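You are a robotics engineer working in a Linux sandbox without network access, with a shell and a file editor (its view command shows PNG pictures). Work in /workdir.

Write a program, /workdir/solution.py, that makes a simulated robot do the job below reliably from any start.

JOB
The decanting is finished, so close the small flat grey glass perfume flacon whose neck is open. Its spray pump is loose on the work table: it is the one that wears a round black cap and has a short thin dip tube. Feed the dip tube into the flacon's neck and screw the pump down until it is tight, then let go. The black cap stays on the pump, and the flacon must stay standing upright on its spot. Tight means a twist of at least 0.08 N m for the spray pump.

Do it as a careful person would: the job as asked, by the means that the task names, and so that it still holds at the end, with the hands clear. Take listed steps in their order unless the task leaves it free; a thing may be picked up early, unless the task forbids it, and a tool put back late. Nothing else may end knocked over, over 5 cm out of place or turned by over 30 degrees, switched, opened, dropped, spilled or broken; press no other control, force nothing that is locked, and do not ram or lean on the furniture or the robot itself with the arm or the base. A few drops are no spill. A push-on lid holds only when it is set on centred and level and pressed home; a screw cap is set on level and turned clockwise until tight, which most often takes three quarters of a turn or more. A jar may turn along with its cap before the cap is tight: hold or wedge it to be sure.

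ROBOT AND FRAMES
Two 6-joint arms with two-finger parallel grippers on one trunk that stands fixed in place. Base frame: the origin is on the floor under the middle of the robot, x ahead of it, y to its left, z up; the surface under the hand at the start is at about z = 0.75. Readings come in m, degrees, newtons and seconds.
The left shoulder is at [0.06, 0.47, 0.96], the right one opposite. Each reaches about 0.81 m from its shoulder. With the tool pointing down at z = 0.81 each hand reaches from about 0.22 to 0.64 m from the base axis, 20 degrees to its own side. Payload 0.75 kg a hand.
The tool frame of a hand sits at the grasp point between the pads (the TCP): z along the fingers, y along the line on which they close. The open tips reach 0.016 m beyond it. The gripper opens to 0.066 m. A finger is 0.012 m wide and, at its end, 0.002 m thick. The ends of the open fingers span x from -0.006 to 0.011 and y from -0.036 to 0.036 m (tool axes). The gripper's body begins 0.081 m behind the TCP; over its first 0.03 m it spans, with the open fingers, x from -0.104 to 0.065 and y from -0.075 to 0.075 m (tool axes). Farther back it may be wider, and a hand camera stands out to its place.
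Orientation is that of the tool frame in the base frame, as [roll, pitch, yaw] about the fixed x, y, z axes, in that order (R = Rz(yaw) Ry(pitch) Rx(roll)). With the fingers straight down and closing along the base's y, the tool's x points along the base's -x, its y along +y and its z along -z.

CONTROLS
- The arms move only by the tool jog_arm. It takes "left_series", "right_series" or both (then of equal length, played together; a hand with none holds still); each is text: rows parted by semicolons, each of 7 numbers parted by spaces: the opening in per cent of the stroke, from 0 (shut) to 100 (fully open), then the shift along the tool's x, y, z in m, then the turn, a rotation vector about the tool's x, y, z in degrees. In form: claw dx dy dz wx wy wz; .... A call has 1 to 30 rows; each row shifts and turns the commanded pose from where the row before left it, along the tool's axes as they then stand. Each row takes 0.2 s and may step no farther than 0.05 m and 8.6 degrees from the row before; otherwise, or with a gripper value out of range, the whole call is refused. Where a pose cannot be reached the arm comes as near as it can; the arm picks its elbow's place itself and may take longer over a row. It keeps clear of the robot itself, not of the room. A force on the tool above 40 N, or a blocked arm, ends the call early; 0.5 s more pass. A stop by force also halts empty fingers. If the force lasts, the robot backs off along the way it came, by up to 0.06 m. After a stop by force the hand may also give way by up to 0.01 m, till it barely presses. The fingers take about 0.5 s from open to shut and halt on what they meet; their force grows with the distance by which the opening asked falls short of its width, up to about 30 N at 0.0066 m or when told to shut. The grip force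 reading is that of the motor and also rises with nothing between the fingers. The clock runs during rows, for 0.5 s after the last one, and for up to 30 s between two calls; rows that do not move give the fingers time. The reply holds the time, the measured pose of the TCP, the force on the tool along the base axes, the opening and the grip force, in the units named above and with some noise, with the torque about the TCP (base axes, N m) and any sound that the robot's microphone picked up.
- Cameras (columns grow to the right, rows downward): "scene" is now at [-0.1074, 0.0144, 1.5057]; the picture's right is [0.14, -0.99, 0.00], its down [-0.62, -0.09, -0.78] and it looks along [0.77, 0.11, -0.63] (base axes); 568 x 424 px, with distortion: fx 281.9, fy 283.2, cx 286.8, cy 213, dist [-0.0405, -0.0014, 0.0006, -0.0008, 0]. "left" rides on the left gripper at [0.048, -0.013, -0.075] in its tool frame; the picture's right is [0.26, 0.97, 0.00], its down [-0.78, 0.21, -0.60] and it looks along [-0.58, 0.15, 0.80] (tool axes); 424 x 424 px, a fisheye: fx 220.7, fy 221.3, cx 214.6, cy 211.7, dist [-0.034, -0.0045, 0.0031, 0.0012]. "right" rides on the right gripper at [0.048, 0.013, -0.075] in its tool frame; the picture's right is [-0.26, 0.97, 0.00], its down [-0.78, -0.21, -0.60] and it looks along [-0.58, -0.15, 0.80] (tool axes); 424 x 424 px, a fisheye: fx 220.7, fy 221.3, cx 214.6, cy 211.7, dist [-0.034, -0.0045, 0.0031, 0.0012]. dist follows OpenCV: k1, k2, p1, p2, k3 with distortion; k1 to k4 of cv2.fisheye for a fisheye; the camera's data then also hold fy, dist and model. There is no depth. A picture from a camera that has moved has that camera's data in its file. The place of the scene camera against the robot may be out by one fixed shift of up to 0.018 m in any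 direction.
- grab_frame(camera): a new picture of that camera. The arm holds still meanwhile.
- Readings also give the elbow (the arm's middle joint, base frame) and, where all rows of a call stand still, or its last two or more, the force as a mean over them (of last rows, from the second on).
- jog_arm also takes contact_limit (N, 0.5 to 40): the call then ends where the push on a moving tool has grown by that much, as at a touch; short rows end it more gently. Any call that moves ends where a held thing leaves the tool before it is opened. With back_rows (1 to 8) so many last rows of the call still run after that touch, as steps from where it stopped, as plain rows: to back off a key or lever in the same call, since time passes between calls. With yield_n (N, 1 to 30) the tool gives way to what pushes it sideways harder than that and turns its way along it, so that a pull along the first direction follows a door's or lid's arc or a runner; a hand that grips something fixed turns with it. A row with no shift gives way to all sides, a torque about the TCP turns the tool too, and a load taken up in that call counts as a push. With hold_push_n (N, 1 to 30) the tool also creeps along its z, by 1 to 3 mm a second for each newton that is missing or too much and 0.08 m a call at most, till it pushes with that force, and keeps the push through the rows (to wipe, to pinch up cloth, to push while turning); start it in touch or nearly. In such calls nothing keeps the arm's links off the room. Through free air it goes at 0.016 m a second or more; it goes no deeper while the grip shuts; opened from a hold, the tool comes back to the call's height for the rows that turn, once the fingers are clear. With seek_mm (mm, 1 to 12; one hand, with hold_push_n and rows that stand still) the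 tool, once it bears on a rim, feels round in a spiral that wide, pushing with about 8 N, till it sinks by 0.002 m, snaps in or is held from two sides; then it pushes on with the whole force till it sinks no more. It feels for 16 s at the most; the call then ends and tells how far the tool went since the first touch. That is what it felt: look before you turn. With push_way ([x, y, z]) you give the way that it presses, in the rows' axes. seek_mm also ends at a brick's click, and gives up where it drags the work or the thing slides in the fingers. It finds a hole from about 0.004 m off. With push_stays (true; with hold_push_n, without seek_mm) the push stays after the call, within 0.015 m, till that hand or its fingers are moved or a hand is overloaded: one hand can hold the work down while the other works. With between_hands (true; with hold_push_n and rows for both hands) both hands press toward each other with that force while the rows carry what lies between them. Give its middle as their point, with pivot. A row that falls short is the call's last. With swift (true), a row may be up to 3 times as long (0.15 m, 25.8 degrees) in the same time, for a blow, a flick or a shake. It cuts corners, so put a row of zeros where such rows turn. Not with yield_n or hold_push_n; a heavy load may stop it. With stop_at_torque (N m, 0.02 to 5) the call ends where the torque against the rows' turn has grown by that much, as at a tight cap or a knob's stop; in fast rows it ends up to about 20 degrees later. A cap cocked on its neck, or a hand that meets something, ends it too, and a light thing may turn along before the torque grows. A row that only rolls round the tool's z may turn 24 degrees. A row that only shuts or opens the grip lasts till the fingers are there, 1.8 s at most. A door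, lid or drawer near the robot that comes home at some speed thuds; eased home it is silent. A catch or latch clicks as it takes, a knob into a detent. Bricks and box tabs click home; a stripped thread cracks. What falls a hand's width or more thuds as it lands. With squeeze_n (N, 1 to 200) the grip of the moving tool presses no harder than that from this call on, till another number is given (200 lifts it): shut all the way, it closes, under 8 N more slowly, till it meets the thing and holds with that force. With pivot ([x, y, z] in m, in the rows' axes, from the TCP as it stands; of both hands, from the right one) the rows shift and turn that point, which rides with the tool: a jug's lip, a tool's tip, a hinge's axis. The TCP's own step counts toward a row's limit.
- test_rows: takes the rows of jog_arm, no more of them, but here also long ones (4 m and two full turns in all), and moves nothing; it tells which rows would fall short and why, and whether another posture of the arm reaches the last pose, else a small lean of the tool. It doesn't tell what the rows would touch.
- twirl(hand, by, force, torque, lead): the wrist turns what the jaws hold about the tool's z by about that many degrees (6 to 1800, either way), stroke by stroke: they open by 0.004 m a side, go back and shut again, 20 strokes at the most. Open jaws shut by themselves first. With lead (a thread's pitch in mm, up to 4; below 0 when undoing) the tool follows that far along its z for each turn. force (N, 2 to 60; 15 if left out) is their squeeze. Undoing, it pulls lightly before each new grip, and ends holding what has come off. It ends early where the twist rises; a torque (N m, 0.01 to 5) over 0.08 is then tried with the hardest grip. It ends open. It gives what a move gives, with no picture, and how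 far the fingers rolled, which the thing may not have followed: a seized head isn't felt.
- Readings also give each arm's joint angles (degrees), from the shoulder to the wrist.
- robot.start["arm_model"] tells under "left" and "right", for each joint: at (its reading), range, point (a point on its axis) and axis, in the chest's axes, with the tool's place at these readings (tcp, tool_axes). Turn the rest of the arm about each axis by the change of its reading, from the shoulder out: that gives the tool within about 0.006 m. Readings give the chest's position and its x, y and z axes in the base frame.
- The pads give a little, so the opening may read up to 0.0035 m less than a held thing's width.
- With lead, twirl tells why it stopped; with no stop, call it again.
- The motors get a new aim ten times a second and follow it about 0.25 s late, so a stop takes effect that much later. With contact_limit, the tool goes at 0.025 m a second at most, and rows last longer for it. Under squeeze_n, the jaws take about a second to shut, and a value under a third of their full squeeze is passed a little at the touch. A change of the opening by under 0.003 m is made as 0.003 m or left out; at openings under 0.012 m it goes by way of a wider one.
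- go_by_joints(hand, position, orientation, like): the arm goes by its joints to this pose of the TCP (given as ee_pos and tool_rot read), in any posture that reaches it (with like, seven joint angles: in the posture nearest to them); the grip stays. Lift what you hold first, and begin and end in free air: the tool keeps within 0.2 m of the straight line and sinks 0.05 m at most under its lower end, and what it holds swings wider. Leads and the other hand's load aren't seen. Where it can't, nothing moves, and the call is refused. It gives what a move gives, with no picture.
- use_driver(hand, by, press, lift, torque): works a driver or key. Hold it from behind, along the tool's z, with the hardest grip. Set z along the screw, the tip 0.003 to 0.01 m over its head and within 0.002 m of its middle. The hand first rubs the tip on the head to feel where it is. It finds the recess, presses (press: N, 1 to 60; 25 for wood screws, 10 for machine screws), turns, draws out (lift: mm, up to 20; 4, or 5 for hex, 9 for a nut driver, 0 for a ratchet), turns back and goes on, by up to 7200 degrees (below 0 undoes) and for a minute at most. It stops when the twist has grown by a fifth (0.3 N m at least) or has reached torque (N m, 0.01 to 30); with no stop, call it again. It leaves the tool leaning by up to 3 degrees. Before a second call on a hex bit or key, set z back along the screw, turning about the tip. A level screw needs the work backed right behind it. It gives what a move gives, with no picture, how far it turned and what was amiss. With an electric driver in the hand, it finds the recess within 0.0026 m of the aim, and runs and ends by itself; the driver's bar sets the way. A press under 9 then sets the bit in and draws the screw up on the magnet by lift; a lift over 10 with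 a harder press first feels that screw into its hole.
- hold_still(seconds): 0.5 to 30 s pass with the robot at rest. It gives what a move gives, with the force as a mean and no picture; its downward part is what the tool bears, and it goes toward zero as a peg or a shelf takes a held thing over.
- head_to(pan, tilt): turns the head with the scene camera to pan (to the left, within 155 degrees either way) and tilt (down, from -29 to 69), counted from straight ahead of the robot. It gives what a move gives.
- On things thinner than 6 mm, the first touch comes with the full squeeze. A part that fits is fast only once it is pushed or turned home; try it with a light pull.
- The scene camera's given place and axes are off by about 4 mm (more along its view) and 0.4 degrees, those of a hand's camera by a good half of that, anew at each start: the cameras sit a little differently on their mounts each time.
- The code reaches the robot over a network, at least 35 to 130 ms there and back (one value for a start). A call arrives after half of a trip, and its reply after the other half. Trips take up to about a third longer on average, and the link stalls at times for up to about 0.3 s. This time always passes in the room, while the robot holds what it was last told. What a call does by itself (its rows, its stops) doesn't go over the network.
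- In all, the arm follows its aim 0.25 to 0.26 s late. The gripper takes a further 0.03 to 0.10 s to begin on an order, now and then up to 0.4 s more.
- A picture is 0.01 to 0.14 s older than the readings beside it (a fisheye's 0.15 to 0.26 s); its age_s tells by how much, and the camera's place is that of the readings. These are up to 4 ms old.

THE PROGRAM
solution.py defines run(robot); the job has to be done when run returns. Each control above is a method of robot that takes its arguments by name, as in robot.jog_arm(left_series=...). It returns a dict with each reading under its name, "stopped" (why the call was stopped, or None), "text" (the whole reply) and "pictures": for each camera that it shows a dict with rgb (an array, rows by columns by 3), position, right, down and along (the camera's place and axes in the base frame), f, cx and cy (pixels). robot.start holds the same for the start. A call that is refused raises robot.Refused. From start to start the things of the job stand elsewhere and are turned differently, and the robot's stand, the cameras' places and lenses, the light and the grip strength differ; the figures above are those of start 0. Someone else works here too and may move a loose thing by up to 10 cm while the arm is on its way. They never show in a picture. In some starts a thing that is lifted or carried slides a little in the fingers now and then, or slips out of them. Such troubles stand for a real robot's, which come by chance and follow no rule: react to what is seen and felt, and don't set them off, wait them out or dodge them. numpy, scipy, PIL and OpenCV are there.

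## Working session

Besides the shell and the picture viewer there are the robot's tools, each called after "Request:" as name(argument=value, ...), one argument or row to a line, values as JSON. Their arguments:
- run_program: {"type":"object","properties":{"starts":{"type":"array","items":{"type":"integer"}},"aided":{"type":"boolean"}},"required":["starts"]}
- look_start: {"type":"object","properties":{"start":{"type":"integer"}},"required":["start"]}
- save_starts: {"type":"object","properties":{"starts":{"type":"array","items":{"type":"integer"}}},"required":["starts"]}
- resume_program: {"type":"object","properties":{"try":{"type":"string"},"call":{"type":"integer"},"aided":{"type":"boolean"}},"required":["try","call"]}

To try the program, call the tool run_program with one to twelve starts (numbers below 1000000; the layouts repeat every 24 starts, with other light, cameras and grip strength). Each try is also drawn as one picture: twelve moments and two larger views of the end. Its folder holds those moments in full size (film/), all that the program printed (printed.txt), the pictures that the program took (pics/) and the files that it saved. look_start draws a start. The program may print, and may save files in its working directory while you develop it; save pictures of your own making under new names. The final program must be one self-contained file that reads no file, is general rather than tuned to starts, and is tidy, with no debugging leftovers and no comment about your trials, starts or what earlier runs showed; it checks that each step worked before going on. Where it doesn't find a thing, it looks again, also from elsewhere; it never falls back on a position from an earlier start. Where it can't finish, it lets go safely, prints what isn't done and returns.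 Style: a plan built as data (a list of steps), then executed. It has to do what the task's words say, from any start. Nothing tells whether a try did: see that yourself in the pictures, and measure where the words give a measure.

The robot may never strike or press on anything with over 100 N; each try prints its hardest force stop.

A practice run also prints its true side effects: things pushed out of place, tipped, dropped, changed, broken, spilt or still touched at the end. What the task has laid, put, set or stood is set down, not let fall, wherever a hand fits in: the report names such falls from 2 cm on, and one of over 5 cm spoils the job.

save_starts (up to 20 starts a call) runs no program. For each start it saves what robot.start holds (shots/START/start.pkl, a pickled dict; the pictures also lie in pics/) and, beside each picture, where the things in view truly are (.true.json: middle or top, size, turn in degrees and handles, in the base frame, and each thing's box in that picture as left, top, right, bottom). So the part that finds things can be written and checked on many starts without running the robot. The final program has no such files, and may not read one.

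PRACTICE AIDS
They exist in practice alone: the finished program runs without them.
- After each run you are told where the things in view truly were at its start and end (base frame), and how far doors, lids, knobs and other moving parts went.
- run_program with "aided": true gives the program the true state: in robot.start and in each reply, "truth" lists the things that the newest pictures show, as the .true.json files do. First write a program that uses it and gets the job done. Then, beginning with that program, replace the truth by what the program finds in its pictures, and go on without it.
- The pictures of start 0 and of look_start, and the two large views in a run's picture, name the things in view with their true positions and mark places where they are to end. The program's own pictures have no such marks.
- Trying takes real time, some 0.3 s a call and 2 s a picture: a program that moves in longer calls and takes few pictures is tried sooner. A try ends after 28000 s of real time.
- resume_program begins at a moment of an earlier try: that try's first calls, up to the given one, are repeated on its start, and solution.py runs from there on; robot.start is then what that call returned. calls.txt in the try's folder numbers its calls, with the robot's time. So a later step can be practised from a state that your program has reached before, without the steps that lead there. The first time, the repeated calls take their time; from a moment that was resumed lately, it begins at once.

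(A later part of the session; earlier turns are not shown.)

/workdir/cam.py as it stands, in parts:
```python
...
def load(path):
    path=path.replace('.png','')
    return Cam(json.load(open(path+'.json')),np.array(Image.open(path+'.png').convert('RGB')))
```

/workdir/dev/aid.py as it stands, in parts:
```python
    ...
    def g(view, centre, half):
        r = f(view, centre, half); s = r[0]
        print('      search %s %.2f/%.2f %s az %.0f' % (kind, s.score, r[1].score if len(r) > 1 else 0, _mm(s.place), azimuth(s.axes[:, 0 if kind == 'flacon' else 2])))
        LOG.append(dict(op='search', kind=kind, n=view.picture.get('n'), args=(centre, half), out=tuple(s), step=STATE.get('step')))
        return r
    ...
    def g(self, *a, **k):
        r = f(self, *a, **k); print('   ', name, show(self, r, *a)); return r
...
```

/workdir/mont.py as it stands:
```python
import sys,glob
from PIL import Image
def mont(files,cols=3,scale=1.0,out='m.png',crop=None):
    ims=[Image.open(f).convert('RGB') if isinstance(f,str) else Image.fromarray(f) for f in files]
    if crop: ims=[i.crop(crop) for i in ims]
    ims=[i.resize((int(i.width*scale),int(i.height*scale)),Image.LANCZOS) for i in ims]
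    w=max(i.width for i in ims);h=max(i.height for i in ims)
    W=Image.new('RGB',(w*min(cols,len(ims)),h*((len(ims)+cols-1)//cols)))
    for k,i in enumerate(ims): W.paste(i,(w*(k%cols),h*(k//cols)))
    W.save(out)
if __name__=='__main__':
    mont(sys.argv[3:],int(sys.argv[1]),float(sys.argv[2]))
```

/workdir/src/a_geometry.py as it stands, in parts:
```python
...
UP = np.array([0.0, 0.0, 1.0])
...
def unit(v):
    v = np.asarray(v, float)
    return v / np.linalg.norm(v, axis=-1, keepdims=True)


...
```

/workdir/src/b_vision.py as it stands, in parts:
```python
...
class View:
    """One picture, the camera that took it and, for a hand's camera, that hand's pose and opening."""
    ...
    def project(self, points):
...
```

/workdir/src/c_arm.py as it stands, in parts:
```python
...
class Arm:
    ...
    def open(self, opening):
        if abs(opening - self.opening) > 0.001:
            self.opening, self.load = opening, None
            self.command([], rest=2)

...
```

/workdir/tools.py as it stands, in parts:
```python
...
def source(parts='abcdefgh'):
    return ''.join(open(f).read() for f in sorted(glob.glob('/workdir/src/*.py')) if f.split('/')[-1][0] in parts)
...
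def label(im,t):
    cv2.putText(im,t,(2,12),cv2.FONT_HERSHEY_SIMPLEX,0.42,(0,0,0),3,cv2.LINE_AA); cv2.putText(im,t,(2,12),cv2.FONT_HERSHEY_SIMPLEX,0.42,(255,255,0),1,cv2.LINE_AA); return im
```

Request:
run_program(
  starts=[25,26,28,31],
  aided=true,
)

```text
start 25: the program ran to its end; ended at 92 s after 56 calls; force stops 0; side effects: flacon grey overcap is still touched; picture: runs/021_start25/film.png
truly, at the start (base frame, m): small perfume flacon middle [0.37, -0.11, 0.776], turned -68.0 degrees; toner cap middle [0.601, -0.264, 0.918], turned 178.0 degrees; spray pump middle [0.451, 0.03, 0.76], turned -114.0 degrees; round flacon cap middle [0.474, 0.02, 0.76], turned -114.0 degrees; toner bottle middle [0.601, -0.264, 0.835], turned 178.0 degrees; test tube middle [0.596, 0.067, 0.832], turned 90.0 degrees; test tube middle [0.598, 0.092, 0.832], turned 90.0 degrees; test tube middle [0.6, 0.117, 0.832], turned 90.0 degrees; test tube middle [0.602, 0.142, 0.832], turned 90.0 degrees; test tube middle [0.603, 0.167, 0.832], turned 90.0 degrees; flacon cap middle [0.579, -0.179, 0.764], turned 93.0 degrees; sample cap middle [0.633, -0.239, 0.815], turned 90.0 degrees; square sample cap middle [0.631, 0.14, 0.842], turned 86.0 degrees; sample cap middle [0.642, -0.261, 0.814], turned 90.0 degrees; square sample cap middle [0.632, 0.165, 0.838], turned 98.0 degrees; lettered box lid middle [0.472, -0.504, 0.778], turned 91.0 degrees
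truly, at the end (base frame, m): small perfume flacon middle [0.37, -0.11, 0.776], turned -68.0 degrees; round flacon cap middle [0.377, -0.084, 0.889], turned -121.0 degrees; spray pump middle [0.378, -0.082, 0.864], turned -121.0 degrees; flacon cap middle [0.583, -0.071, 0.764], turned 84.0 degrees; flacon cap middle [0.579, -0.179, 0.764], turned 93.0 degrees; test tube middle [0.596, 0.067, 0.832], turned 90.0 degrees; test tube middle [0.598, 0.092, 0.832], turned 90.0 degrees; toner cap middle [0.601, -0.264, 0.918], turned 178.0 degrees; dropper cap middle [0.646, -0.001, 0.806], turned 125.0 degrees; toner bottle middle [0.601, -0.264, 0.835], turned 178.0 degrees; black perfume flacon middle [0.636, -0.077, 0.764], turned 84.0 degrees; test tube middle [0.6, 0.117, 0.832], turned 90.0 degrees; dropper bottle middle [0.646, -0.001, 0.785], turned 125.0 degrees; green perfume flacon middle [0.631, -0.176, 0.764], turned 93.0 degrees; sample cap middle [0.633, -0.239, 0.815], turned 90.0 degrees; wide sample cap middle [0.627, 0.09, 0.82], turned 90.0 degrees
not done: the flacon is not where it was seen

start 26: the program ran to its end; ended at 113 s after 80 calls; force stops 0; side effects: flacon grey overcap is still touched; picture: runs/021_start26/film.png
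truly, at the start (base frame, m): small perfume flacon middle [0.291, -0.074, 0.776], turned -40.0 degrees; toner cap middle [0.601, -0.264, 0.918], turned 178.0 degrees; toner bottle middle [0.601, -0.264, 0.835], turned 178.0 degrees; flacon cap middle [0.579, -0.179, 0.764], turned 93.0 degrees; sample cap middle [0.633, -0.239, 0.815], turned 90.0 degrees; round flacon cap middle [0.474, 0.02, 0.76], turned -114.0 degrees; flacon cap middle [0.583, -0.071, 0.764], turned 84.0 degrees; white-capped sample tube middle [0.633, -0.239, 0.781], turned 90.0 degrees; green perfume flacon middle [0.631, -0.176, 0.764], turned 93.0 degrees; dropper cap middle [0.647, 0.0, 0.806], turned 125.0 degrees; black perfume flacon middle [0.636, -0.077, 0.764], turned 84.0 degrees; test tube middle [0.596, 0.067, 0.832], turned 90.0 degrees; test tube middle [0.598, 0.092, 0.832], turned 90.0 degrees; lettered box lid middle [0.472, -0.504, 0.778], turned 91.0 degrees; dropper bottle middle [0.647, 0.0, 0.785], turned 125.0 degrees; dropper cap middle [0.666, 0.035, 0.804], turned 120.0 degrees
truly, at the end (base frame, m): small perfume flacon middle [0.291, -0.074, 0.776], turned -40.0 degrees; round flacon cap middle [0.291, -0.078, 0.824], turned 33.0 degrees; spray pump middle [0.29, -0.078, 0.799], turned 33.0 degrees; flacon cap middle [0.583, -0.071, 0.764], turned 84.0 degrees; test tube middle [0.596, 0.067, 0.832], turned 90.0 degrees; flacon cap middle [0.579, -0.179, 0.764], turned 93.0 degrees; test tube middle [0.598, 0.092, 0.832], turned 90.0 degrees; test tube middle [0.6, 0.117, 0.832], turned 90.0 degrees; test tube rack middle [0.613, 0.104, 0.786], turned 86.0 degrees; test tube middle [0.602, 0.142, 0.832], turned 90.0 degrees; dropper cap middle [0.647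, 0.0, 0.806], turned 125.0 degrees; test tube middle [0.603, 0.167, 0.832], turned 90.0 degrees; dropper bottle middle [0.647, 0.0, 0.785], turned 125.0 degrees; black perfume flacon middle [0.636, -0.077, 0.764], turned 84.0 degrees; toner bottle middle [0.601, -0.264, 0.835], turned 178.0 degrees; green perfume flacon middle [0.631, -0.176, 0.764], turned 93.0 degrees
not done: the pump does not go down into the neck

start 28: the program ran to its end; ended at 111 s after 91 calls; force stops 0; side effects: flacon grey overcap is still touched; flacon grey overcap does not stay where it was left; picture: runs/021_start28/film.png
truly, at the start (base frame, m): small perfume flacon middle [0.444, 0.059, 0.776], turned 131.0 degrees; test tube middle [0.653, 0.217, 0.832], turned 90.0 degrees; test tube middle [0.652, 0.192, 0.832], turned 90.0 degrees; test tube middle [0.65, 0.167, 0.832], turned 90.0 degrees; square sample cap middle [0.681, 0.19, 0.842], turned 86.0 degrees; test tube middle [0.648, 0.142, 0.832], turned 90.0 degrees; large storage basket middle [0.526, 0.532, 0.83], turned 89.0 degrees; slim glass vial middle [0.68, 0.396, 0.819], turned 88.0 degrees; white wiping cloth middle [0.525, 0.47, 0.754], its own corners [[0.588, 0.413, 0.754], [0.571, 0.542, 0.754], [0.462, 0.527, 0.754], [0.48, 0.398, 0.755]], 100% lying open; test tube middle [0.646, 0.117, 0.832], turned 90.0 degrees; slim glass vial middle [0.681, 0.414, 0.819], turned 88.0 degrees; slim glass vial middle [0.683, 0.433, 0.819], turned 88.0 degrees; sample cap middle [0.5, 0.57, 0.818], turned 90.0 degrees; spray pump middle [0.501, 0.08, 0.76], turned -114.0 degrees; slim glass vial middle [0.685, 0.452, 0.819], turned 88.0 degrees; test tube rack middle [0.663, 0.154,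 0.786], turned 86.0 degrees
truly, at the end (base frame, m): small perfume flacon middle [0.442, 0.06, 0.776], turned 129.0 degrees; round flacon cap middle [0.441, 0.059, 0.824], turned -122.0 degrees; spray pump middle [0.444, 0.06, 0.799], turned -122.0 degrees; test tube middle [0.646, 0.117, 0.832], turned 90.0 degrees; flacon cap middle [0.633, -0.021, 0.764], turned 84.0 degrees; test tube middle [0.648, 0.142, 0.832], turned 90.0 degrees; test tube middle [0.65, 0.167, 0.832], turned 90.0 degrees; flacon cap middle [0.629, -0.129, 0.764], turned 93.0 degrees; test tube rack middle [0.663, 0.154, 0.786], turned 86.0 degrees; test tube middle [0.652, 0.192, 0.832], turned 90.0 degrees; wide sample cap middle [0.677, 0.14, 0.82], turned 90.0 degrees; gold-capped sample vial middle [0.677, 0.14, 0.787], turned 90.0 degrees; dropper cap middle [0.696, 0.049, 0.806], turned 125.0 degrees; dropper bottle middle [0.696, 0.049, 0.785], turned 125.0 degrees; test tube middle [0.653, 0.217, 0.832], turned 90.0 degrees; black perfume flacon middle [0.686, -0.027, 0.764], turned 84.0 degrees
not done: the pump does not go down into the neck

start 31: the program ran to its end; ended at 40 s after 23 calls; force stops 1, the hardest at 40 N; side effects: flacon grey overcap is still touched; picture: runs/021_start31/film.png
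truly, at the start (base frame, m): small perfume flacon middle [0.559, -0.114, 0.776], turned -80.0 degrees; toner cap middle [0.651, -0.264, 0.918], turned 178.0 degrees; round flacon cap middle [0.524, 0.02, 0.76], turned -114.0 degrees; toner bottle middle [0.651, -0.264, 0.835], turned 178.0 degrees; flacon cap middle [0.629, -0.179, 0.764], turned 93.0 degrees; test tube middle [0.646, 0.067, 0.832], turned 90.0 degrees; test tube middle [0.648, 0.092, 0.832], turned 90.0 degrees; test tube middle [0.65, 0.117, 0.832], turned 90.0 degrees; test tube middle [0.652, 0.142, 0.832], turned 90.0 degrees; sample cap middle [0.683, -0.239, 0.815], turned 90.0 degrees; test tube middle [0.653, 0.167, 0.832], turned 90.0 degrees; flacon cap middle [0.633, -0.071, 0.764], turned 84.0 degrees; sample cap middle [0.692, -0.261, 0.814], turned 90.0 degrees; white-capped sample tube middle [0.683, -0.239, 0.781], turned 90.0 degrees; square sample cap middle [0.682, 0.165, 0.838], turned 98.0 degrees; wide sample cap middle [0.708, -0.26, 0.813], turned 90.0 degrees
truly, at the end (base frame, m): small perfume flacon middle [0.559, -0.114, 0.776], turned -80.0 degrees; spray pump middle [0.501, 0.03, 0.76], turned -114.0 degrees; round flacon cap middle [0.524, 0.02, 0.76], turned -114.0 degrees; flacon cap middle [0.633, -0.071, 0.764], turned 84.0 degrees; test tube middle [0.646, 0.067, 0.832], turned 90.0 degrees; test tube middle [0.648, 0.092, 0.832], turned 90.0 degrees; test tube rack middle [0.663, 0.104, 0.786], turned 86.0 degrees; test tube middle [0.65, 0.117, 0.832], turned 90.0 degrees; dropper bottle middle [0.696, -0.001, 0.785], turned 125.0 degrees; dropper cap middle [0.696, -0.001, 0.806], turned 125.0 degrees; test tube middle [0.652, 0.142, 0.832], turned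 90.0 degrees; dropper bottle middle [0.716, 0.034, 0.783], turned 120.0 degrees; black perfume flacon middle [0.686, -0.077, 0.764], turned 84.0 degrees; dropper cap middle [0.716, 0.034, 0.804], turned 120.0 degrees; test tube middle [0.653, 0.167, 0.832], turned 90.0 degrees; flacon cap middle [0.629, -0.179, 0.764], turned 93.0 degrees
not done: the fingers missed the cap
```

```bash
cd /workdir; cat runs/021_start26/debug.txt | cut -c1-230; tail -12 runs/021_start31/debug.txt| cut -c1-230
```

```text
find the flacon and its pump
== call 0 t 0
  [4 t=6] scene F[291 -74 776] y-40 t0
      search flacon 0.60/0.30 [291.6 -82.4 801.8] az 140
  [6 t=10] right C[474  20 760] y-114 t90 F[291 -74 776] y-40 t0 P[451  31 760] y-114 t90
      search flacon 0.69/0.02 [283.2 -71.9 798.8] az 137
      search pump 1.00/0.33 [469.8  12.  761.1] az 155
      search pump 0.21/0.15 [ 186.1 -160.6  763.5] az 88
  [9 t=20] left C[474  20 760] y-114 t90 F[291 -74 776] y-40 t0 P[451  31 760] y-114 t90
      search pump 1.09/0.42 [476.6  18.5 754. ] az 153
lay the pump within reach
== call 9 t 19.8
    plan_feed_grip (np.float64(inf), 'left')
    plan_carry (np.float64(0.7), 'left', [-20, 0, 0])
  [11 t=24] left C[474  20 760] y-114 t90 F[291 -74 776] y-40 t0 P[451  31 760] y-114 t90
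      search pump 1.25/0.10 [473.7  20.6 754. ] az 153
      pump 1.25 moved [-0.1  0.  -1. ] err [-0.3  0.6 -6.9] ax [-0.89  0.45  0.02]
      search flacon 0.15/0.09 [460.   23.7 781.2] az -14
    plan_carry (np.float64(0.6), 'left', [-20, 0, 0])
  [15 t=28] left C[474  20 760] y-114 t90 F[291 -74 776] y-40 t0 P[451  31 760] y-114 t90
      pump 1.40 moved [-2.2 -2.2 -1.3] err [-2.6 -1.6 -8.2] ax [-0.88  0.47  0.07]
  [21 t=34] left C[474  20 760] y-114 t90 F[291 -74 776] y-40 t0 P[451  31 760] y-114 t90
      pump 1.32 moved [-0.7  0.1 -1. ] err [-3.3 -1.5 -9.1] ax [-0.88  0.46  0.07]
    shut ('left', 0.0202, array([0.4737, 0.0254, 0.7668]), array([-1.9,  8.3, 27.5]))
  [25 t=38] left C[468  18 827] y-116 t92 F[291 -74 776] y-40 t0 P[446  30 828] y-116 t92
      pump 1.15 moved [-1.  -2.3  2.7] err [-2.5 -2.1 -7.1] ax [-0.86  0.51  0.08]
      pump 1.14 moved [-0.6 -2.3  4.1] err [-2.1 -2.1 -5.7] ax [-0.86  0.51  0.06]
    lower (False, array([ 0.4237, -0.0003,  0.7708]), array([-12.8,  13.7,   5.2]))
  [39 t=63] left C[424  -3 760] y-178 t90 F[291 -74 776] y-40 t0 P[423  22 760] y-178 t90
      search pump 1.26/0.27 [424.6  -2.4 754.2] az 89
      pump 1.29 moved [-0.2  0.5 -2.9] err [ 0.4  1.1 -8.7] ax [0.03 1.   0.08]
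    plan_feed_grip (np.float64(0.0), 'right')
take the pump by its cap
== call 39 t 63.2
    plan_feed_grip (np.float64(0.0), 'right')
  [42 t=73] right C[424  -3 760] y-178 t90 F[291 -74 776] y-40 t0 P[423  22 760] y-178 t90
      search pump 1.22/0.05 [427.9  -4.4 768.6] az 89
      pump 1.27 moved [-0.3  0.6 -4. ] err [ 3.5 -0.8  4.6] ax [0.02 1.   0.09]
      search flacon 0.12/0.06 [426.3   8.7 784.6] az 97
    plan_feed_grip (np.float64(0.0), 'right')
  [46 t=77] right C[424  -3 760] y-178 t90 F[291 -74 776] y-40 t0 P[423  22 760] y-178 t90
      pump 1.33 moved [ 3.2 -0.6 -1.5] err [ 6.7 -1.4  3.1] ax [0.03 0.99 0.11]
  [49 t=79] right C[424  -3 760] y-178 t90 F[291 -74 776] y-40 t0 P[423  22 760] y-178 t90
      pump 1.24 moved [ 0.5 -2.4  0.4] err [ 7.2 -3.8  3.5] ax [0.03 1.   0.09]
    shut ('right', 0.0202, array([ 0.4325, -0.014 ,  0.7705]), array([5. , 2.9, 6.2]))
  [53 t=83] right C[426  -5 828] y180 t89 F[291 -74 776] y-40 t0 P[426  20 828] y180 t89
      pump 1.18 moved [1.5 0.3 1.7] err [ 6.6 -3.2  4.3] ax [0.03 1.   0.06]
      pump 1.19 moved [1.4 0.2 2.2] err [ 6.5 -3.3  4.9] ax [0.03 1.   0.06]
hold the pump over the neck
== call 53 t 82.9
    plan_feed (np.int64(140), array([ 0.311, -0.004,  0.838]), array([-0.22, -0.84, -0.5 ]), array([-0.13, -0.48,  0.87]))
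  [56 t=94] right C[288 -77 883] y33 t1 F[291 -74 776] y-40 t0 P[288 -77 858] y33 t1
      pump 1.12 moved [-2.   0.8 -1.3] err [3.8 1.8 6.9] ax [ 0.04  0.02 -1.  ]
      pump 1.13 moved [-2.3  1.1 -1.4] err [3.5 2.1 6.8] ax [ 0.04  0.01 -1.  ]
      search flacon 0.53/0.00 [292.2 -67.2 807.4] az -42
      flacon 0.67 moved [ 2.7 -2.9  2.2] err [3.9 3.9 7.7] ax [ 0.01 -0.    1.  ]
  [58 t=99] left C[287 -77 882] y33 t1 F[291 -74 776] y-40 t0 P[287 -77 857] y33 t1
      search flacon 0.55/0.00 [285.8 -77.  791.7] az 137
      flacon 0.62 moved [1.3 3.8 0.9] err [-3.9  0.8 -9.4] ax [0.07 0.13 0.99]
feed the tube into the neck
== call 59 t 100.3
  [60 t=100] right C[291 -73 865] y33 t2 F[291 -74 776] y-40 t0 P[290 -73 840] y33 t2
      pump 1.02 moved [ 0.  -0.2  0. ] err [4.1 2.3 7. ] ax [ 0.01 -0.01 -1.  ]
      pump 1.00 moved [ 4.5 -1.2  0.2] err [8.6 1.3 7.1] ax [-0.09 -0.01 -1.  ]
      flacon 0.74 moved [ 1.5 -1.5  1.7] err [5.4 2.3 9.4] ax [-0.   -0.01  1.  ]
  [61 t=100] left C[291 -73 865] y33 t2 F[291 -74 776] y-40 t0 P[290 -73 840] y33 t2
      flacon 0.62 moved [-0.   0.4  0.2] err [-3.9  1.2 -9.3] ax [0.07 0.14 0.99]
      pump 1.16 moved [-13.9 -24.1 -13.7] err [-19.2 -22.9 -25.4] ax [ 0.1   0.15 -0.98]
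    mouth_from_cap tip [  2.4   1.1 -15.8] cap [  3.5   3.  -65.5] each [array([  0.9,  -0.6, -13.6]), array([10.5, 16.2, -0.6])] TRUE tip [  1.9  -1.  -16. ] cap [  0.  -1. -63.]
  [67 t=105] right C[294 -72 859] y33 t2 F[291 -74 776] y-40 t0 P[293 -72 834] y33 t2
      pump 1.00 moved [ 0.1 -0.2 -0. ] err [3.8 2.1 6.3] ax [ 0.01 -0.   -1.  ]
      pump 1.01 moved [ 4.6 -1.3  0.2] err [8.3 1.  6.5] ax [-0.09  0.   -1.  ]
      flacon 0.78 moved [-0.2 -0.  -0. ] err [5.3 2.3 9.3] ax [-0.01 -0.01  1.  ]
  [68 t=105] left C[294 -72 859] y33 t2 F[291 -74 776] y-40 t0 P[293 -72 834] y33 t2
      flacon 0.63 moved [0.2 0.4 0.4] err [-3.8  1.6 -8.9] ax [0.08 0.14 0.99]
      pump 0.99 moved [-5.4  2.3  6.5] err [-6.2  2.7 -5.2] ax [-0.01  0.03 -1.  ]
    mouth_from_cap tip [ 0.1 -0.8 -7.8] cap [ -2.  -1. -55.] each [array([-1.8, -0.8, -7.4]), array([ -0.3,  -4.5, -13.7])] TRUE tip [ -1.1  -2.  -10. ] cap [ -3.  -2. -57.]
  [70 t=107] right C[293 -74 845] y33 t3 F[291 -74 776] y-40 t0 P[292 -74 819] y33 t3
      pump 0.94 moved [ 0.5  0.4 -0.6] err [9.3 1.5 5.4] ax [-0.06 -0.1  -0.99]
      pump 0.93 moved [ 0.7  0.6 -1.3] err [9.4 1.6 4.7] ax [-0.   -0.17 -0.99]
      flacon 0.69 moved [ 1.1 -0.5 -0.7] err [6.4 1.8 8.6] ax [-0.01 -0.01  1.  ]
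  [71 t=107] left C[293 -74 844] y33 t3 F[291 -74 776] y-40 t0 P[292 -74 819] y33 t3
      flacon 0.62 moved [0.4 0.1 0.4] err [-3.4  1.8 -8.5] ax [0.08 0.14 0.99]
      pump 0.93 moved [-4.4  1.6  7.5] err [-4.9  3.  -3.2] ax [ 0.03  0.17 -0.99]
    mouth_from_cap tip [2.1 0.3 9.6] cap [ -1.7   0.9 -41.3] each [array([-1.9,  4.9,  6.9]), array([-1.7, -9.1, -1. ])] TRUE tip [-0.1  0.   5. ] cap [ -2.   0. -42.]
  [73 t=108] right C[294 -75 829] y33 t3 F[291 -74 776] y-40 t0 P[293 -75 804] y33 t3
      pump 0.98 moved [-1.3  0.8  0.1] err [8.5 2.1 5.9] ax [-0.06 -0.11 -0.99]
      pump 0.99 moved [-1.7  0.6  0.1] err [8.1 1.8 5.9] ax [-0.04 -0.09 -0.99]
      flacon 0.53 moved [ 0.8 -1.7  1.4] err [ 7.3  0.1 10.1] ax [-0.01 -0.02  1.  ]
  [74 t=108] left C[294 -75 829] y33 t3 F[291 -74 776] y-40 t0 P[293 -75 804] y33 t3
      flacon 0.56 moved [-0.2  0.7  0.2] err [-3.6  2.5 -8.3] ax [0.06 0.13 0.99]
      pump 0.33 moved [ -2.8  -5.  -12.4] err [ -5.6  -0.7 -25. ] ax [ 0.01 -0.01 -1.  ]
    mouth_from_cap tip [-2.1 -0.1 26.9] cap [ -3.3  -3.1 -21.1] each [array([-2. ,  3.7, 24. ]), array([-1.7,  4.7, 36.6])] TRUE tip [-1.1  1.  20. ] cap [ -3.   1. -27.]
    lower (True, array([ 0.3041, -0.0792,  0.8372]), array([-6.1, -3.3,  6.3]))
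  [79 t=112] right C[291 -78 824] y33 t3 F[291 -74 776] y-40 t1 P[290 -78 799] y33 t3
      pump 0.48 moved [-0.1  1.5 -0.1] err [8.1 4.  5.8] ax [ 0.08 -0.01 -1.  ]
      pump 0.47 moved [ 1.3  1.4 -0.9] err [9.5 4.  4.9] ax [ 0.24 -0.02 -0.97]
      flacon 0.57 moved [-1.  -0.9 -0. ] err [ 6.3 -0.8 10. ] ax [-0.02 -0.02  1.  ]
  [80 t=112] left C[291 -78 824] y33 t3 F[291 -74 776] y-40 t1 P[290 -78 799] y33 t3
      flacon 0.64 moved [-0.5  0.1  1.7] err [-4.   2.7 -6.6] ax [0.01 0.08 1.  ]
      pump 0.47 moved [-1.3 -4.4  7.7] err [-3.6  3.1 -3.2] ax [ 0.05  0.03 -1.  ]
    mouth_from_cap tip [-4.5  2.6 26.3] cap [ -2.    3.8 -20.9] each [array([-5.7, -0.6, 29.1]), array([-3. ,  2.2, 21.5])] TRUE tip [ 1.9  4.  25. ] cap [  0.   4. -22.]
not done: the pump does not go down into the neck
  [11 t=28] left C[524  20 760] y-114 t90 F[ 559 -114  776] y-80 t0 P[501  30 760] y-114 t90
      search pump 1.16/0.66 [521.1  20.7 753.6] az 159
      pump 1.18 moved [-0.4  0.  -1.9] err [-3.2  0.7 -8.3] ax [-0.93  0.36  0.07]
      search flacon 0.60/0.09 [ 565.9 -120.2  792.5] az 101
    plan_carry (np.float64(1.4), 'left', [-30, 180, 0])
  [15 t=33] left C[524  20 760] y-114 t90 F[ 559 -114  776] y-80 t0 P[501  30 760] y-114 t90
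      pump 1.25 moved [-1.  -0.6 -0.5] err [-4.2  0.2 -8.8] ax [-0.92  0.37  0.09]
  [21 t=38] left C[524  20 760] y-114 t90 F[ 559 -114  776] y-80 t0 P[501  30 760] y-114 t90
      pump 1.12 moved [0.6 0.2 1. ] err [-3.7  0.4 -7.8] ax [-0.93  0.36  0.07]
  [23] stop stopped in row 1 (left hand): the force on the tool passed its limit at 40 N (the readings are from after the stop); the commanded pose is now the measured one None
    shut ('left', 0.0293, array([0.5177, 0.0209, 0.7641]), array([  9.1, -11.2,  -2. ]))
not done: the fingers missed the cap
```

```bash
cd /workdir; tail -48 runs/021_start28/debug.txt | cut -c1-230; tail -12 runs/021_start25/debug.txt| cut -c1-230
```

```text
      pump 0.70 moved [-3.1 -0.7 -1. ] err [-3.4 -4.2 -3.6] ax [-0.17 -0.13 -0.98]
      flacon 0.43 moved [ 0.1  0.1 -0.5] err [-11.   -2.9  -2.2] ax [-0.19  0.07  0.98]
  [66 t=93] right C[440  59 852] y-122 t7 F[444  59 776] y131 t0 P[443  59 827] y-122 t7
      flacon 0.74 moved [-0.1  0.4 -0.7] err [-5.   3.  -9.5] ax [-0.03 -0.14  0.99]
      pump 1.16 moved [-15.5  20.9  -5.6] err [ -9.3  22.8 -16.2] ax [ 0.18 -0.13 -0.97]
    mouth_from_cap tip [-1.2  0.2 -5.5] cap [  6.1   0.3 -56.2] each [array([-6.4,  1. , -1.9]), array([ -0.3, -13.7,   2.5])] TRUE tip [-1.6  0.  -3. ] cap [  4.   0. -50.]
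  [72 t=99] left C[438  59 852] y-122 t7 F[444  59 776] y131 t0 P[441  59 827] y-122 t7
      pump 0.94 moved [-0.5  0.1  0.6] err [ 0.1 -3.8 -3. ] ax [-0.01  0.01 -1.  ]
      pump 0.65 moved [-3.3  0.   0.4] err [-2.7 -3.9 -3.1] ax [-0.12 -0.14 -0.98]
      flacon 0.43 moved [-1.3 -0.7  0.5] err [-12.3  -3.6  -1.7] ax [-0.22  0.05  0.97]
  [73 t=99] right C[438  59 852] y-122 t7 F[444  59 776] y131 t0 P[441  59 827] y-122 t7
      flacon 0.73 moved [ 0.1  0.  -0.1] err [-4.9  3.  -9.6] ax [-0.03 -0.15  0.99]
      pump 0.97 moved [-16.4   2.6   2.6] err [-8.9  5.5 -8.2] ax [ 0.19 -0.   -0.98]
    mouth_from_cap tip [ 0.8 -0.8 -5.8] cap [  8.4   0.2 -55. ] each [array([-6. , -0.2, -1.7]), array([ 1. , -2.2, -5.2])] TRUE tip [ 0.4  0.  -3. ] cap [  6.   0. -50.]
  [79 t=104] left C[438  59 851] y-121 t7 F[444  59 776] y131 t0 P[441  59 826] y-121 t7
      pump 0.96 moved [-0.   0.  -0.2] err [-0.2 -3.7 -3. ] ax [-0.01  0.01 -1.  ]
      pump 0.65 moved [-3.3 -0.4 -0.2] err [-3.5 -4.2 -3. ] ax [-0.1  -0.14 -0.99]
      flacon 0.41 moved [ 0.2  0.9 -0.7] err [-12.1  -2.7  -2.4] ax [-0.22  0.06  0.97]
  [80 t=104] right C[438  59 851] y-121 t7 F[444  59 776] y131 t0 P[441  59 826] y-121 t7
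      flacon 0.73 moved [ 0.3 -0.  -0.4] err [ -4.6   3.  -10. ] ax [-0.02 -0.15  0.99]
      pump 0.96 moved [-15.9   5.6   1.5] err [-8.6  7.5 -9.1] ax [ 0.19 -0.   -0.98]
    mouth_from_cap tip [ 0.9  0.  -5.7] cap [  8.4   1.1 -54.9] each [array([-5.6,  0.8, -1.4]), array([ 1.1, -4.5, -3.8])] TRUE tip [ 0.4  0.  -2. ] cap [  6.   0. -49.]
  [82 t=106] left C[439  57 839] y-121 t7 F[444  59 776] y131 t0 P[442  58 814] y-121 t7
      pump 0.67 moved [-0.5  0.1 -0.8] err [-0.8 -3.1 -4.3] ax [-0.05  0.02 -1.  ]
      pump 0.77 moved [ 4.7  0.3 -0.3] err [ 4.4 -3.  -3.8] ax [ 0.43 -0.21 -0.87]
      flacon 0.31 moved [-0.5 -0.7 -1.2] err [-12.7  -3.3  -3.6] ax [-0.25  0.01  0.97]
  [83 t=106] right C[439  57 838] y-121 t7 F[444  59 776] y131 t0 P[442  58 814] y-121 t7
      flacon 0.73 moved [-0.1 -0.1  0. ] err [ -4.7   2.9 -10. ] ax [-0.02 -0.16  0.99]
      pump 0.34 moved [-13.7   2.9  16.9] err [-1.3  6.2  7.7] ax [ 0.58 -0.11 -0.8 ]
    mouth_from_cap tip [-22.9   6.5  -7.9] cap [  3.2  -1.8 -47.9] each [array([-32.5,  11.7,   4.4]), array([-25.8,   4. , -15.9])] TRUE tip [-0.6  0.1  9.1] cap [  5.   2. -36.]
  [85 t=107] left C[418  60 824] y-122 t8 F[426  61 777] y127 t5 P[422  60 800] y-122 t8
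      pump 0.66 moved [-1.4  0.   0.7] err [ 3.  -3.2 -2.6] ax [ 0.34 -0.22 -0.92]
      pump 0.70 moved [-8.3 -0.4  1.1] err [-4.  -3.6 -2.2] ax [ 0.03 -0.26 -0.97]
      flacon 0.13 moved [-2.4 -2.7 -0.8] err [ 2.9 -8.1 -5.4] ax [-0.22  0.04  0.97]
  [86 t=107] right C[418  60 824] y-122 t8 F[426  61 777] y127 t5 P[422  60 800] y-122 t8
      flacon 0.02 moved [-0.1  1.   1.2] err [13.2  1.9 -9.7] ax [-0.01 -0.19  0.98]
      pump 0.83 moved [-13.3   0.5  -3. ] err [-7.   6.9 -9.6] ax [ 0.18 -0.12 -0.98]
    mouth_from_cap tip [18.8  8.2 20.2] cap [ 27.1  -3.2 -24.7] each [array([13.7,  8.6, 21.2]), array([19.6,  1.5, 24.7])] TRUE tip [ 0.5  1.  24.1] cap [  8.   1. -21.]
    lower (True, array([0.4324, 0.0597, 0.8261]), array([-3.6,  2.9,  7. ]))
  [90 t=111] left C[441  59 824] y-122 t8 F[442  60 776] y129 t0 P[444  60 799] y-122 t8
      pump 0.65 moved [ 1.8  0.6 -0.4] err [-2.2 -2.9 -3.5] ax [ 0.02 -0.11 -0.99]
      pump 0.66 moved [ 3.3  0.3 -0.3] err [-0.7 -3.2 -3.4] ax [ 0.06 -0.01 -1.  ]
      flacon 0.30 moved [ 5.2  5.6 -1.2] err [-7.9 -1.5 -5.5] ax [-0.23 -0.03  0.97]
  [91 t=111] right C[441  59 824] y-122 t8 F[442  60 776] y129 t0 P[444  60 799] y-122 t8
      flacon 0.68 moved [-1.2 -1.3 -1. ] err [-4.   1.7 -9.7] ax [ 0.   -0.16  0.99]
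      pump 0.42 moved [-9.1 -1.4  3.4] err [-6.  -1.5 -4.2] ax [ 0.01 -0.06 -1.  ]
    mouth_from_cap tip [ 2.1  3.3 20.6] cap [  2.9   2.4 -26.6] each [array([-9.1,  3.2, 22.8]), array([ 2.4,  7.2, 19.3])] TRUE tip [-4.6 -0.9 25. ] cap [  1.   1. -22.]
not done: the pump does not go down into the neck
  [53 t=84] left C[424  91 831] y116 t90 F[ 370 -110  776] y-68 t0 P[446 102 831] y116 t90
      pump 1.15 moved [ 0.7 -0.7  1.3] err [-4.9 -5.4 -0.1] ax [ 0.89  0.46 -0.01]
      pump 1.18 moved [ 0.7 -0.7  1.5] err [-4.9 -5.4  0.1] ax [ 0.89  0.46 -0.01]
hold the pump over the neck
== call 53 t 83.6
    plan_feed (np.int64(340), array([ 0.365, -0.176,  0.889]), array([ 0.  ,  0.71, -0.71]), array([-0.  , -0.71, -0.71]))
  [56 t=92] left C[377 -84 889] y-121 t5 F[ 370 -110  776] y-68 t0 P[378 -82 864] y-121 t5
      pump 0.59 moved [-1.  -1.3 -0.1] err [-11.5  -4.2  -3. ] ax [-0.01  0.03 -1.  ]
      pump 0.49 moved [ 1.6  0.4 -0.2] err [-8.8 -2.5 -3.1] ax [ 0.01 -0.09 -1.  ]
      search flacon 0.24/0.01 [ 351.5 -117.6  806.5] az 113
      search flacon 0.24/0.08 [ 351.5 -117.6  806.5] az 113
not done: the flacon is not where it was seen
```

```bash
cd /workdir; cat > t_v.py <<'E'
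from tools import *
import sys
exec(source('ab'))
def crop(v,P,half=0.045,n=300):
    a=unit(P-v.eye); r=unit(np.cross(a,UP)); d=np.cross(a,r); g=np.linspace(-half,half,n)
    G=P+g[None,:,None]*r+g[:,None,None]*d; uv=v.project(G).astype(np.float32)
    return cv2.remap(v.picture['rgb'],uv,None,cv2.INTER_CUBIC)
ims=[]
for run,ns in [('021_start26',[60,61,70,71,74]),('021_start28',[72,73,82,83,91])]:
    L,P=pickle.load(open(f'runs/{run}/log.pkl','rb'))
    for n in ns:
        v=View(P[n],P[n]['hand']); f=[l for l in L if l['n']==n and l['kind']=='flacon'][-1]['out']
        ims.append(label(crop(v,f[0]+0.012*UP,0.055,310),'%s %d'%(run,n)))
L,P=pickle.load(open(f'runs/021_start25/log.pkl','rb'))
ims.append(cv2.resize(P[56]['rgb'],(310,310),interpolation=cv2.INTER_AREA))
L,P=pickle.load(open(f'runs/021_start26/log.pkl','rb'))
for n in (60,61): ims.append(cv2.resize(P[n]['rgb'],(310,310),interpolation=cv2.INTER_AREA))
L,P=pickle.load(open(f'runs/021_start28/log.pkl','rb'))
for n in (72,73): ims.append(cv2.resize(P[n]['rgb'],(310,310),interpolation=cv2.INTER_AREA))
mont(ims,5,1)
E
python t_v.py
```

```text
(no output)
```

View /workdir/m.png

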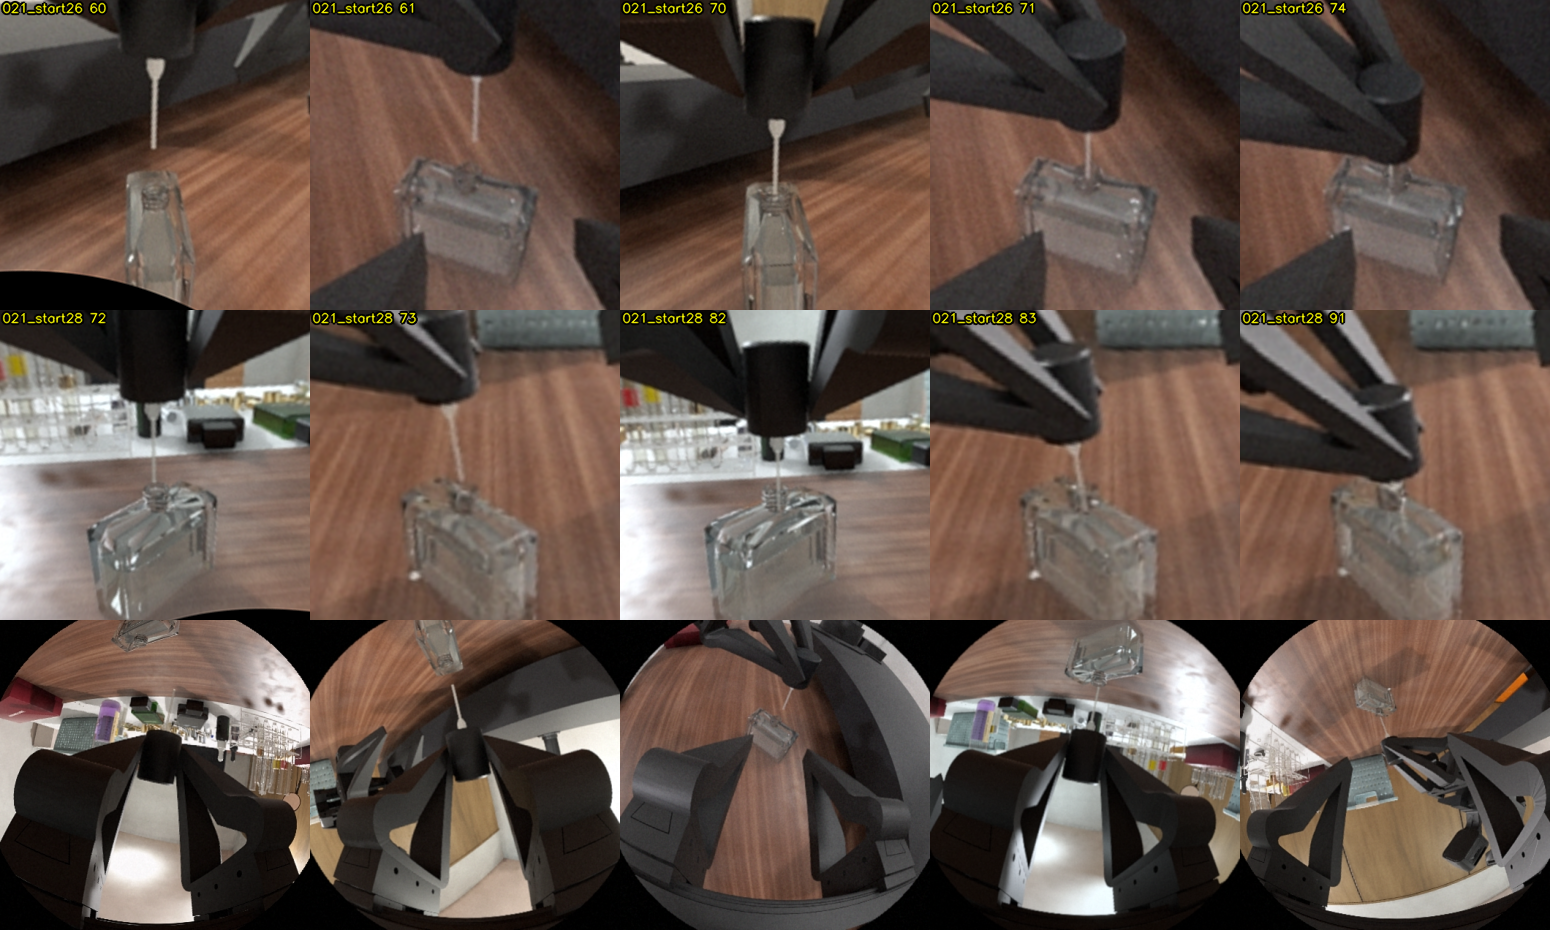

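```bash
cd /workdir; ls -la dev; wc -l dev/*; tail -c 3500 runs/017_start22/printed.txt
```

```text
total 60
drwxr-xr-x 2 agent agent 4096 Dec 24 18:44 .
drwxr-xr-x 8 agent agent 4096 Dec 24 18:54 ..
-rw-r--r-- 1 agent agent 4272 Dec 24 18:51 aid.py
-rw-r--r-- 1 agent agent 4572 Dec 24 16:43 arm.py
-rw-r--r-- 1 agent agent 2586 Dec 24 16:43 base.py
-rw-r--r-- 1 agent agent 2516 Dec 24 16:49 exp1.py
-rw-r--r-- 1 agent agent 1634 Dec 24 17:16 exp2.py
-rw-r--r-- 1 agent agent 1599 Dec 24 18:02 exp3.py
-rw-r--r-- 1 agent agent  929 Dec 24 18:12 exp4.py
-rw-r--r-- 1 agent agent 1055 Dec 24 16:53 exph.py
-rw-r--r-- 1 agent agent 1788 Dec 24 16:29 kin.py
-rw-r--r-- 1 agent agent 4328 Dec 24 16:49 vis.py
   76 dev/aid.py
   94 dev/arm.py
   48 dev/base.py
   44 dev/exp1.py
   29 dev/exp2.py
   24 dev/exp3.py
   12 dev/exp4.py
   18 dev/exph.py
   32 dev/kin.py
   67 dev/vis.py
  444 total
  turn rate 24 T 0.02 went 142.9 -0.34/0.02 Fz -2.7  
  turn rate 24 T 0.04 went 143.2 -0.06/-0.07 Fz -0.2  
  turn rate 24 T 0.07 went 143.2 -0.34/-0.02 Fz -0.1  
push 24 [  7.7 -10.5  19.9] [ 0.   0.6 -0.9]
  turn rate 24 T 0.12 went 70.7 0.00/0.12 Fz 3.3 stopped in row 4 ( 
     flacon [0.321, 0.038, 0.776] 2.0 0 cap [0.321, 0.038, 0.809] -9.0
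push 24 [ 5.1 -8.5 21.2] [ 0.8  1.  -2.1]
  turn rate 24 T 0.08 went 65.4 0.00/0.08 Fz 1.1 stopped in row 4 ( 
     flacon [0.315, 0.039, 0.776] -27.0 0 cap [0.315, 0.039, 0.809] -58.0
push 24 [ 5.9 -6.8 20.8] [ 1.5  1.7 -2.6]
  turn rate 24 T 0.05 went 49.9 0.00/0.08 Fz 2.4 stopped in row 3 ( 
     flacon [0.312, 0.036, 0.776] -45.0 0 cap [0.311, 0.036, 0.809] -93.0
push 24 [ 4.3 -6.2 26.5] [ 0.   0.3 -1.4]
  turn rate 5 T 0.05 went 6.1 0.00/0.14 Fz 2.8 stopped in row 3 ( 
     flacon [0.315, 0.037, 0.776] -44.0 0 cap [0.314, 0.037, 0.809] -98.0
push 24 [ 1.3 -2.1 24.2] [ 0.1  0.4 -0.5]
  turn rate 5 T 0.025 went 4.7 0.00/0.13 Fz 3.9 stopped in row 3 ( 
     flacon [0.315, 0.038, 0.776] -44.0 0 cap [0.314, 0.038, 0.809] -104.0
```

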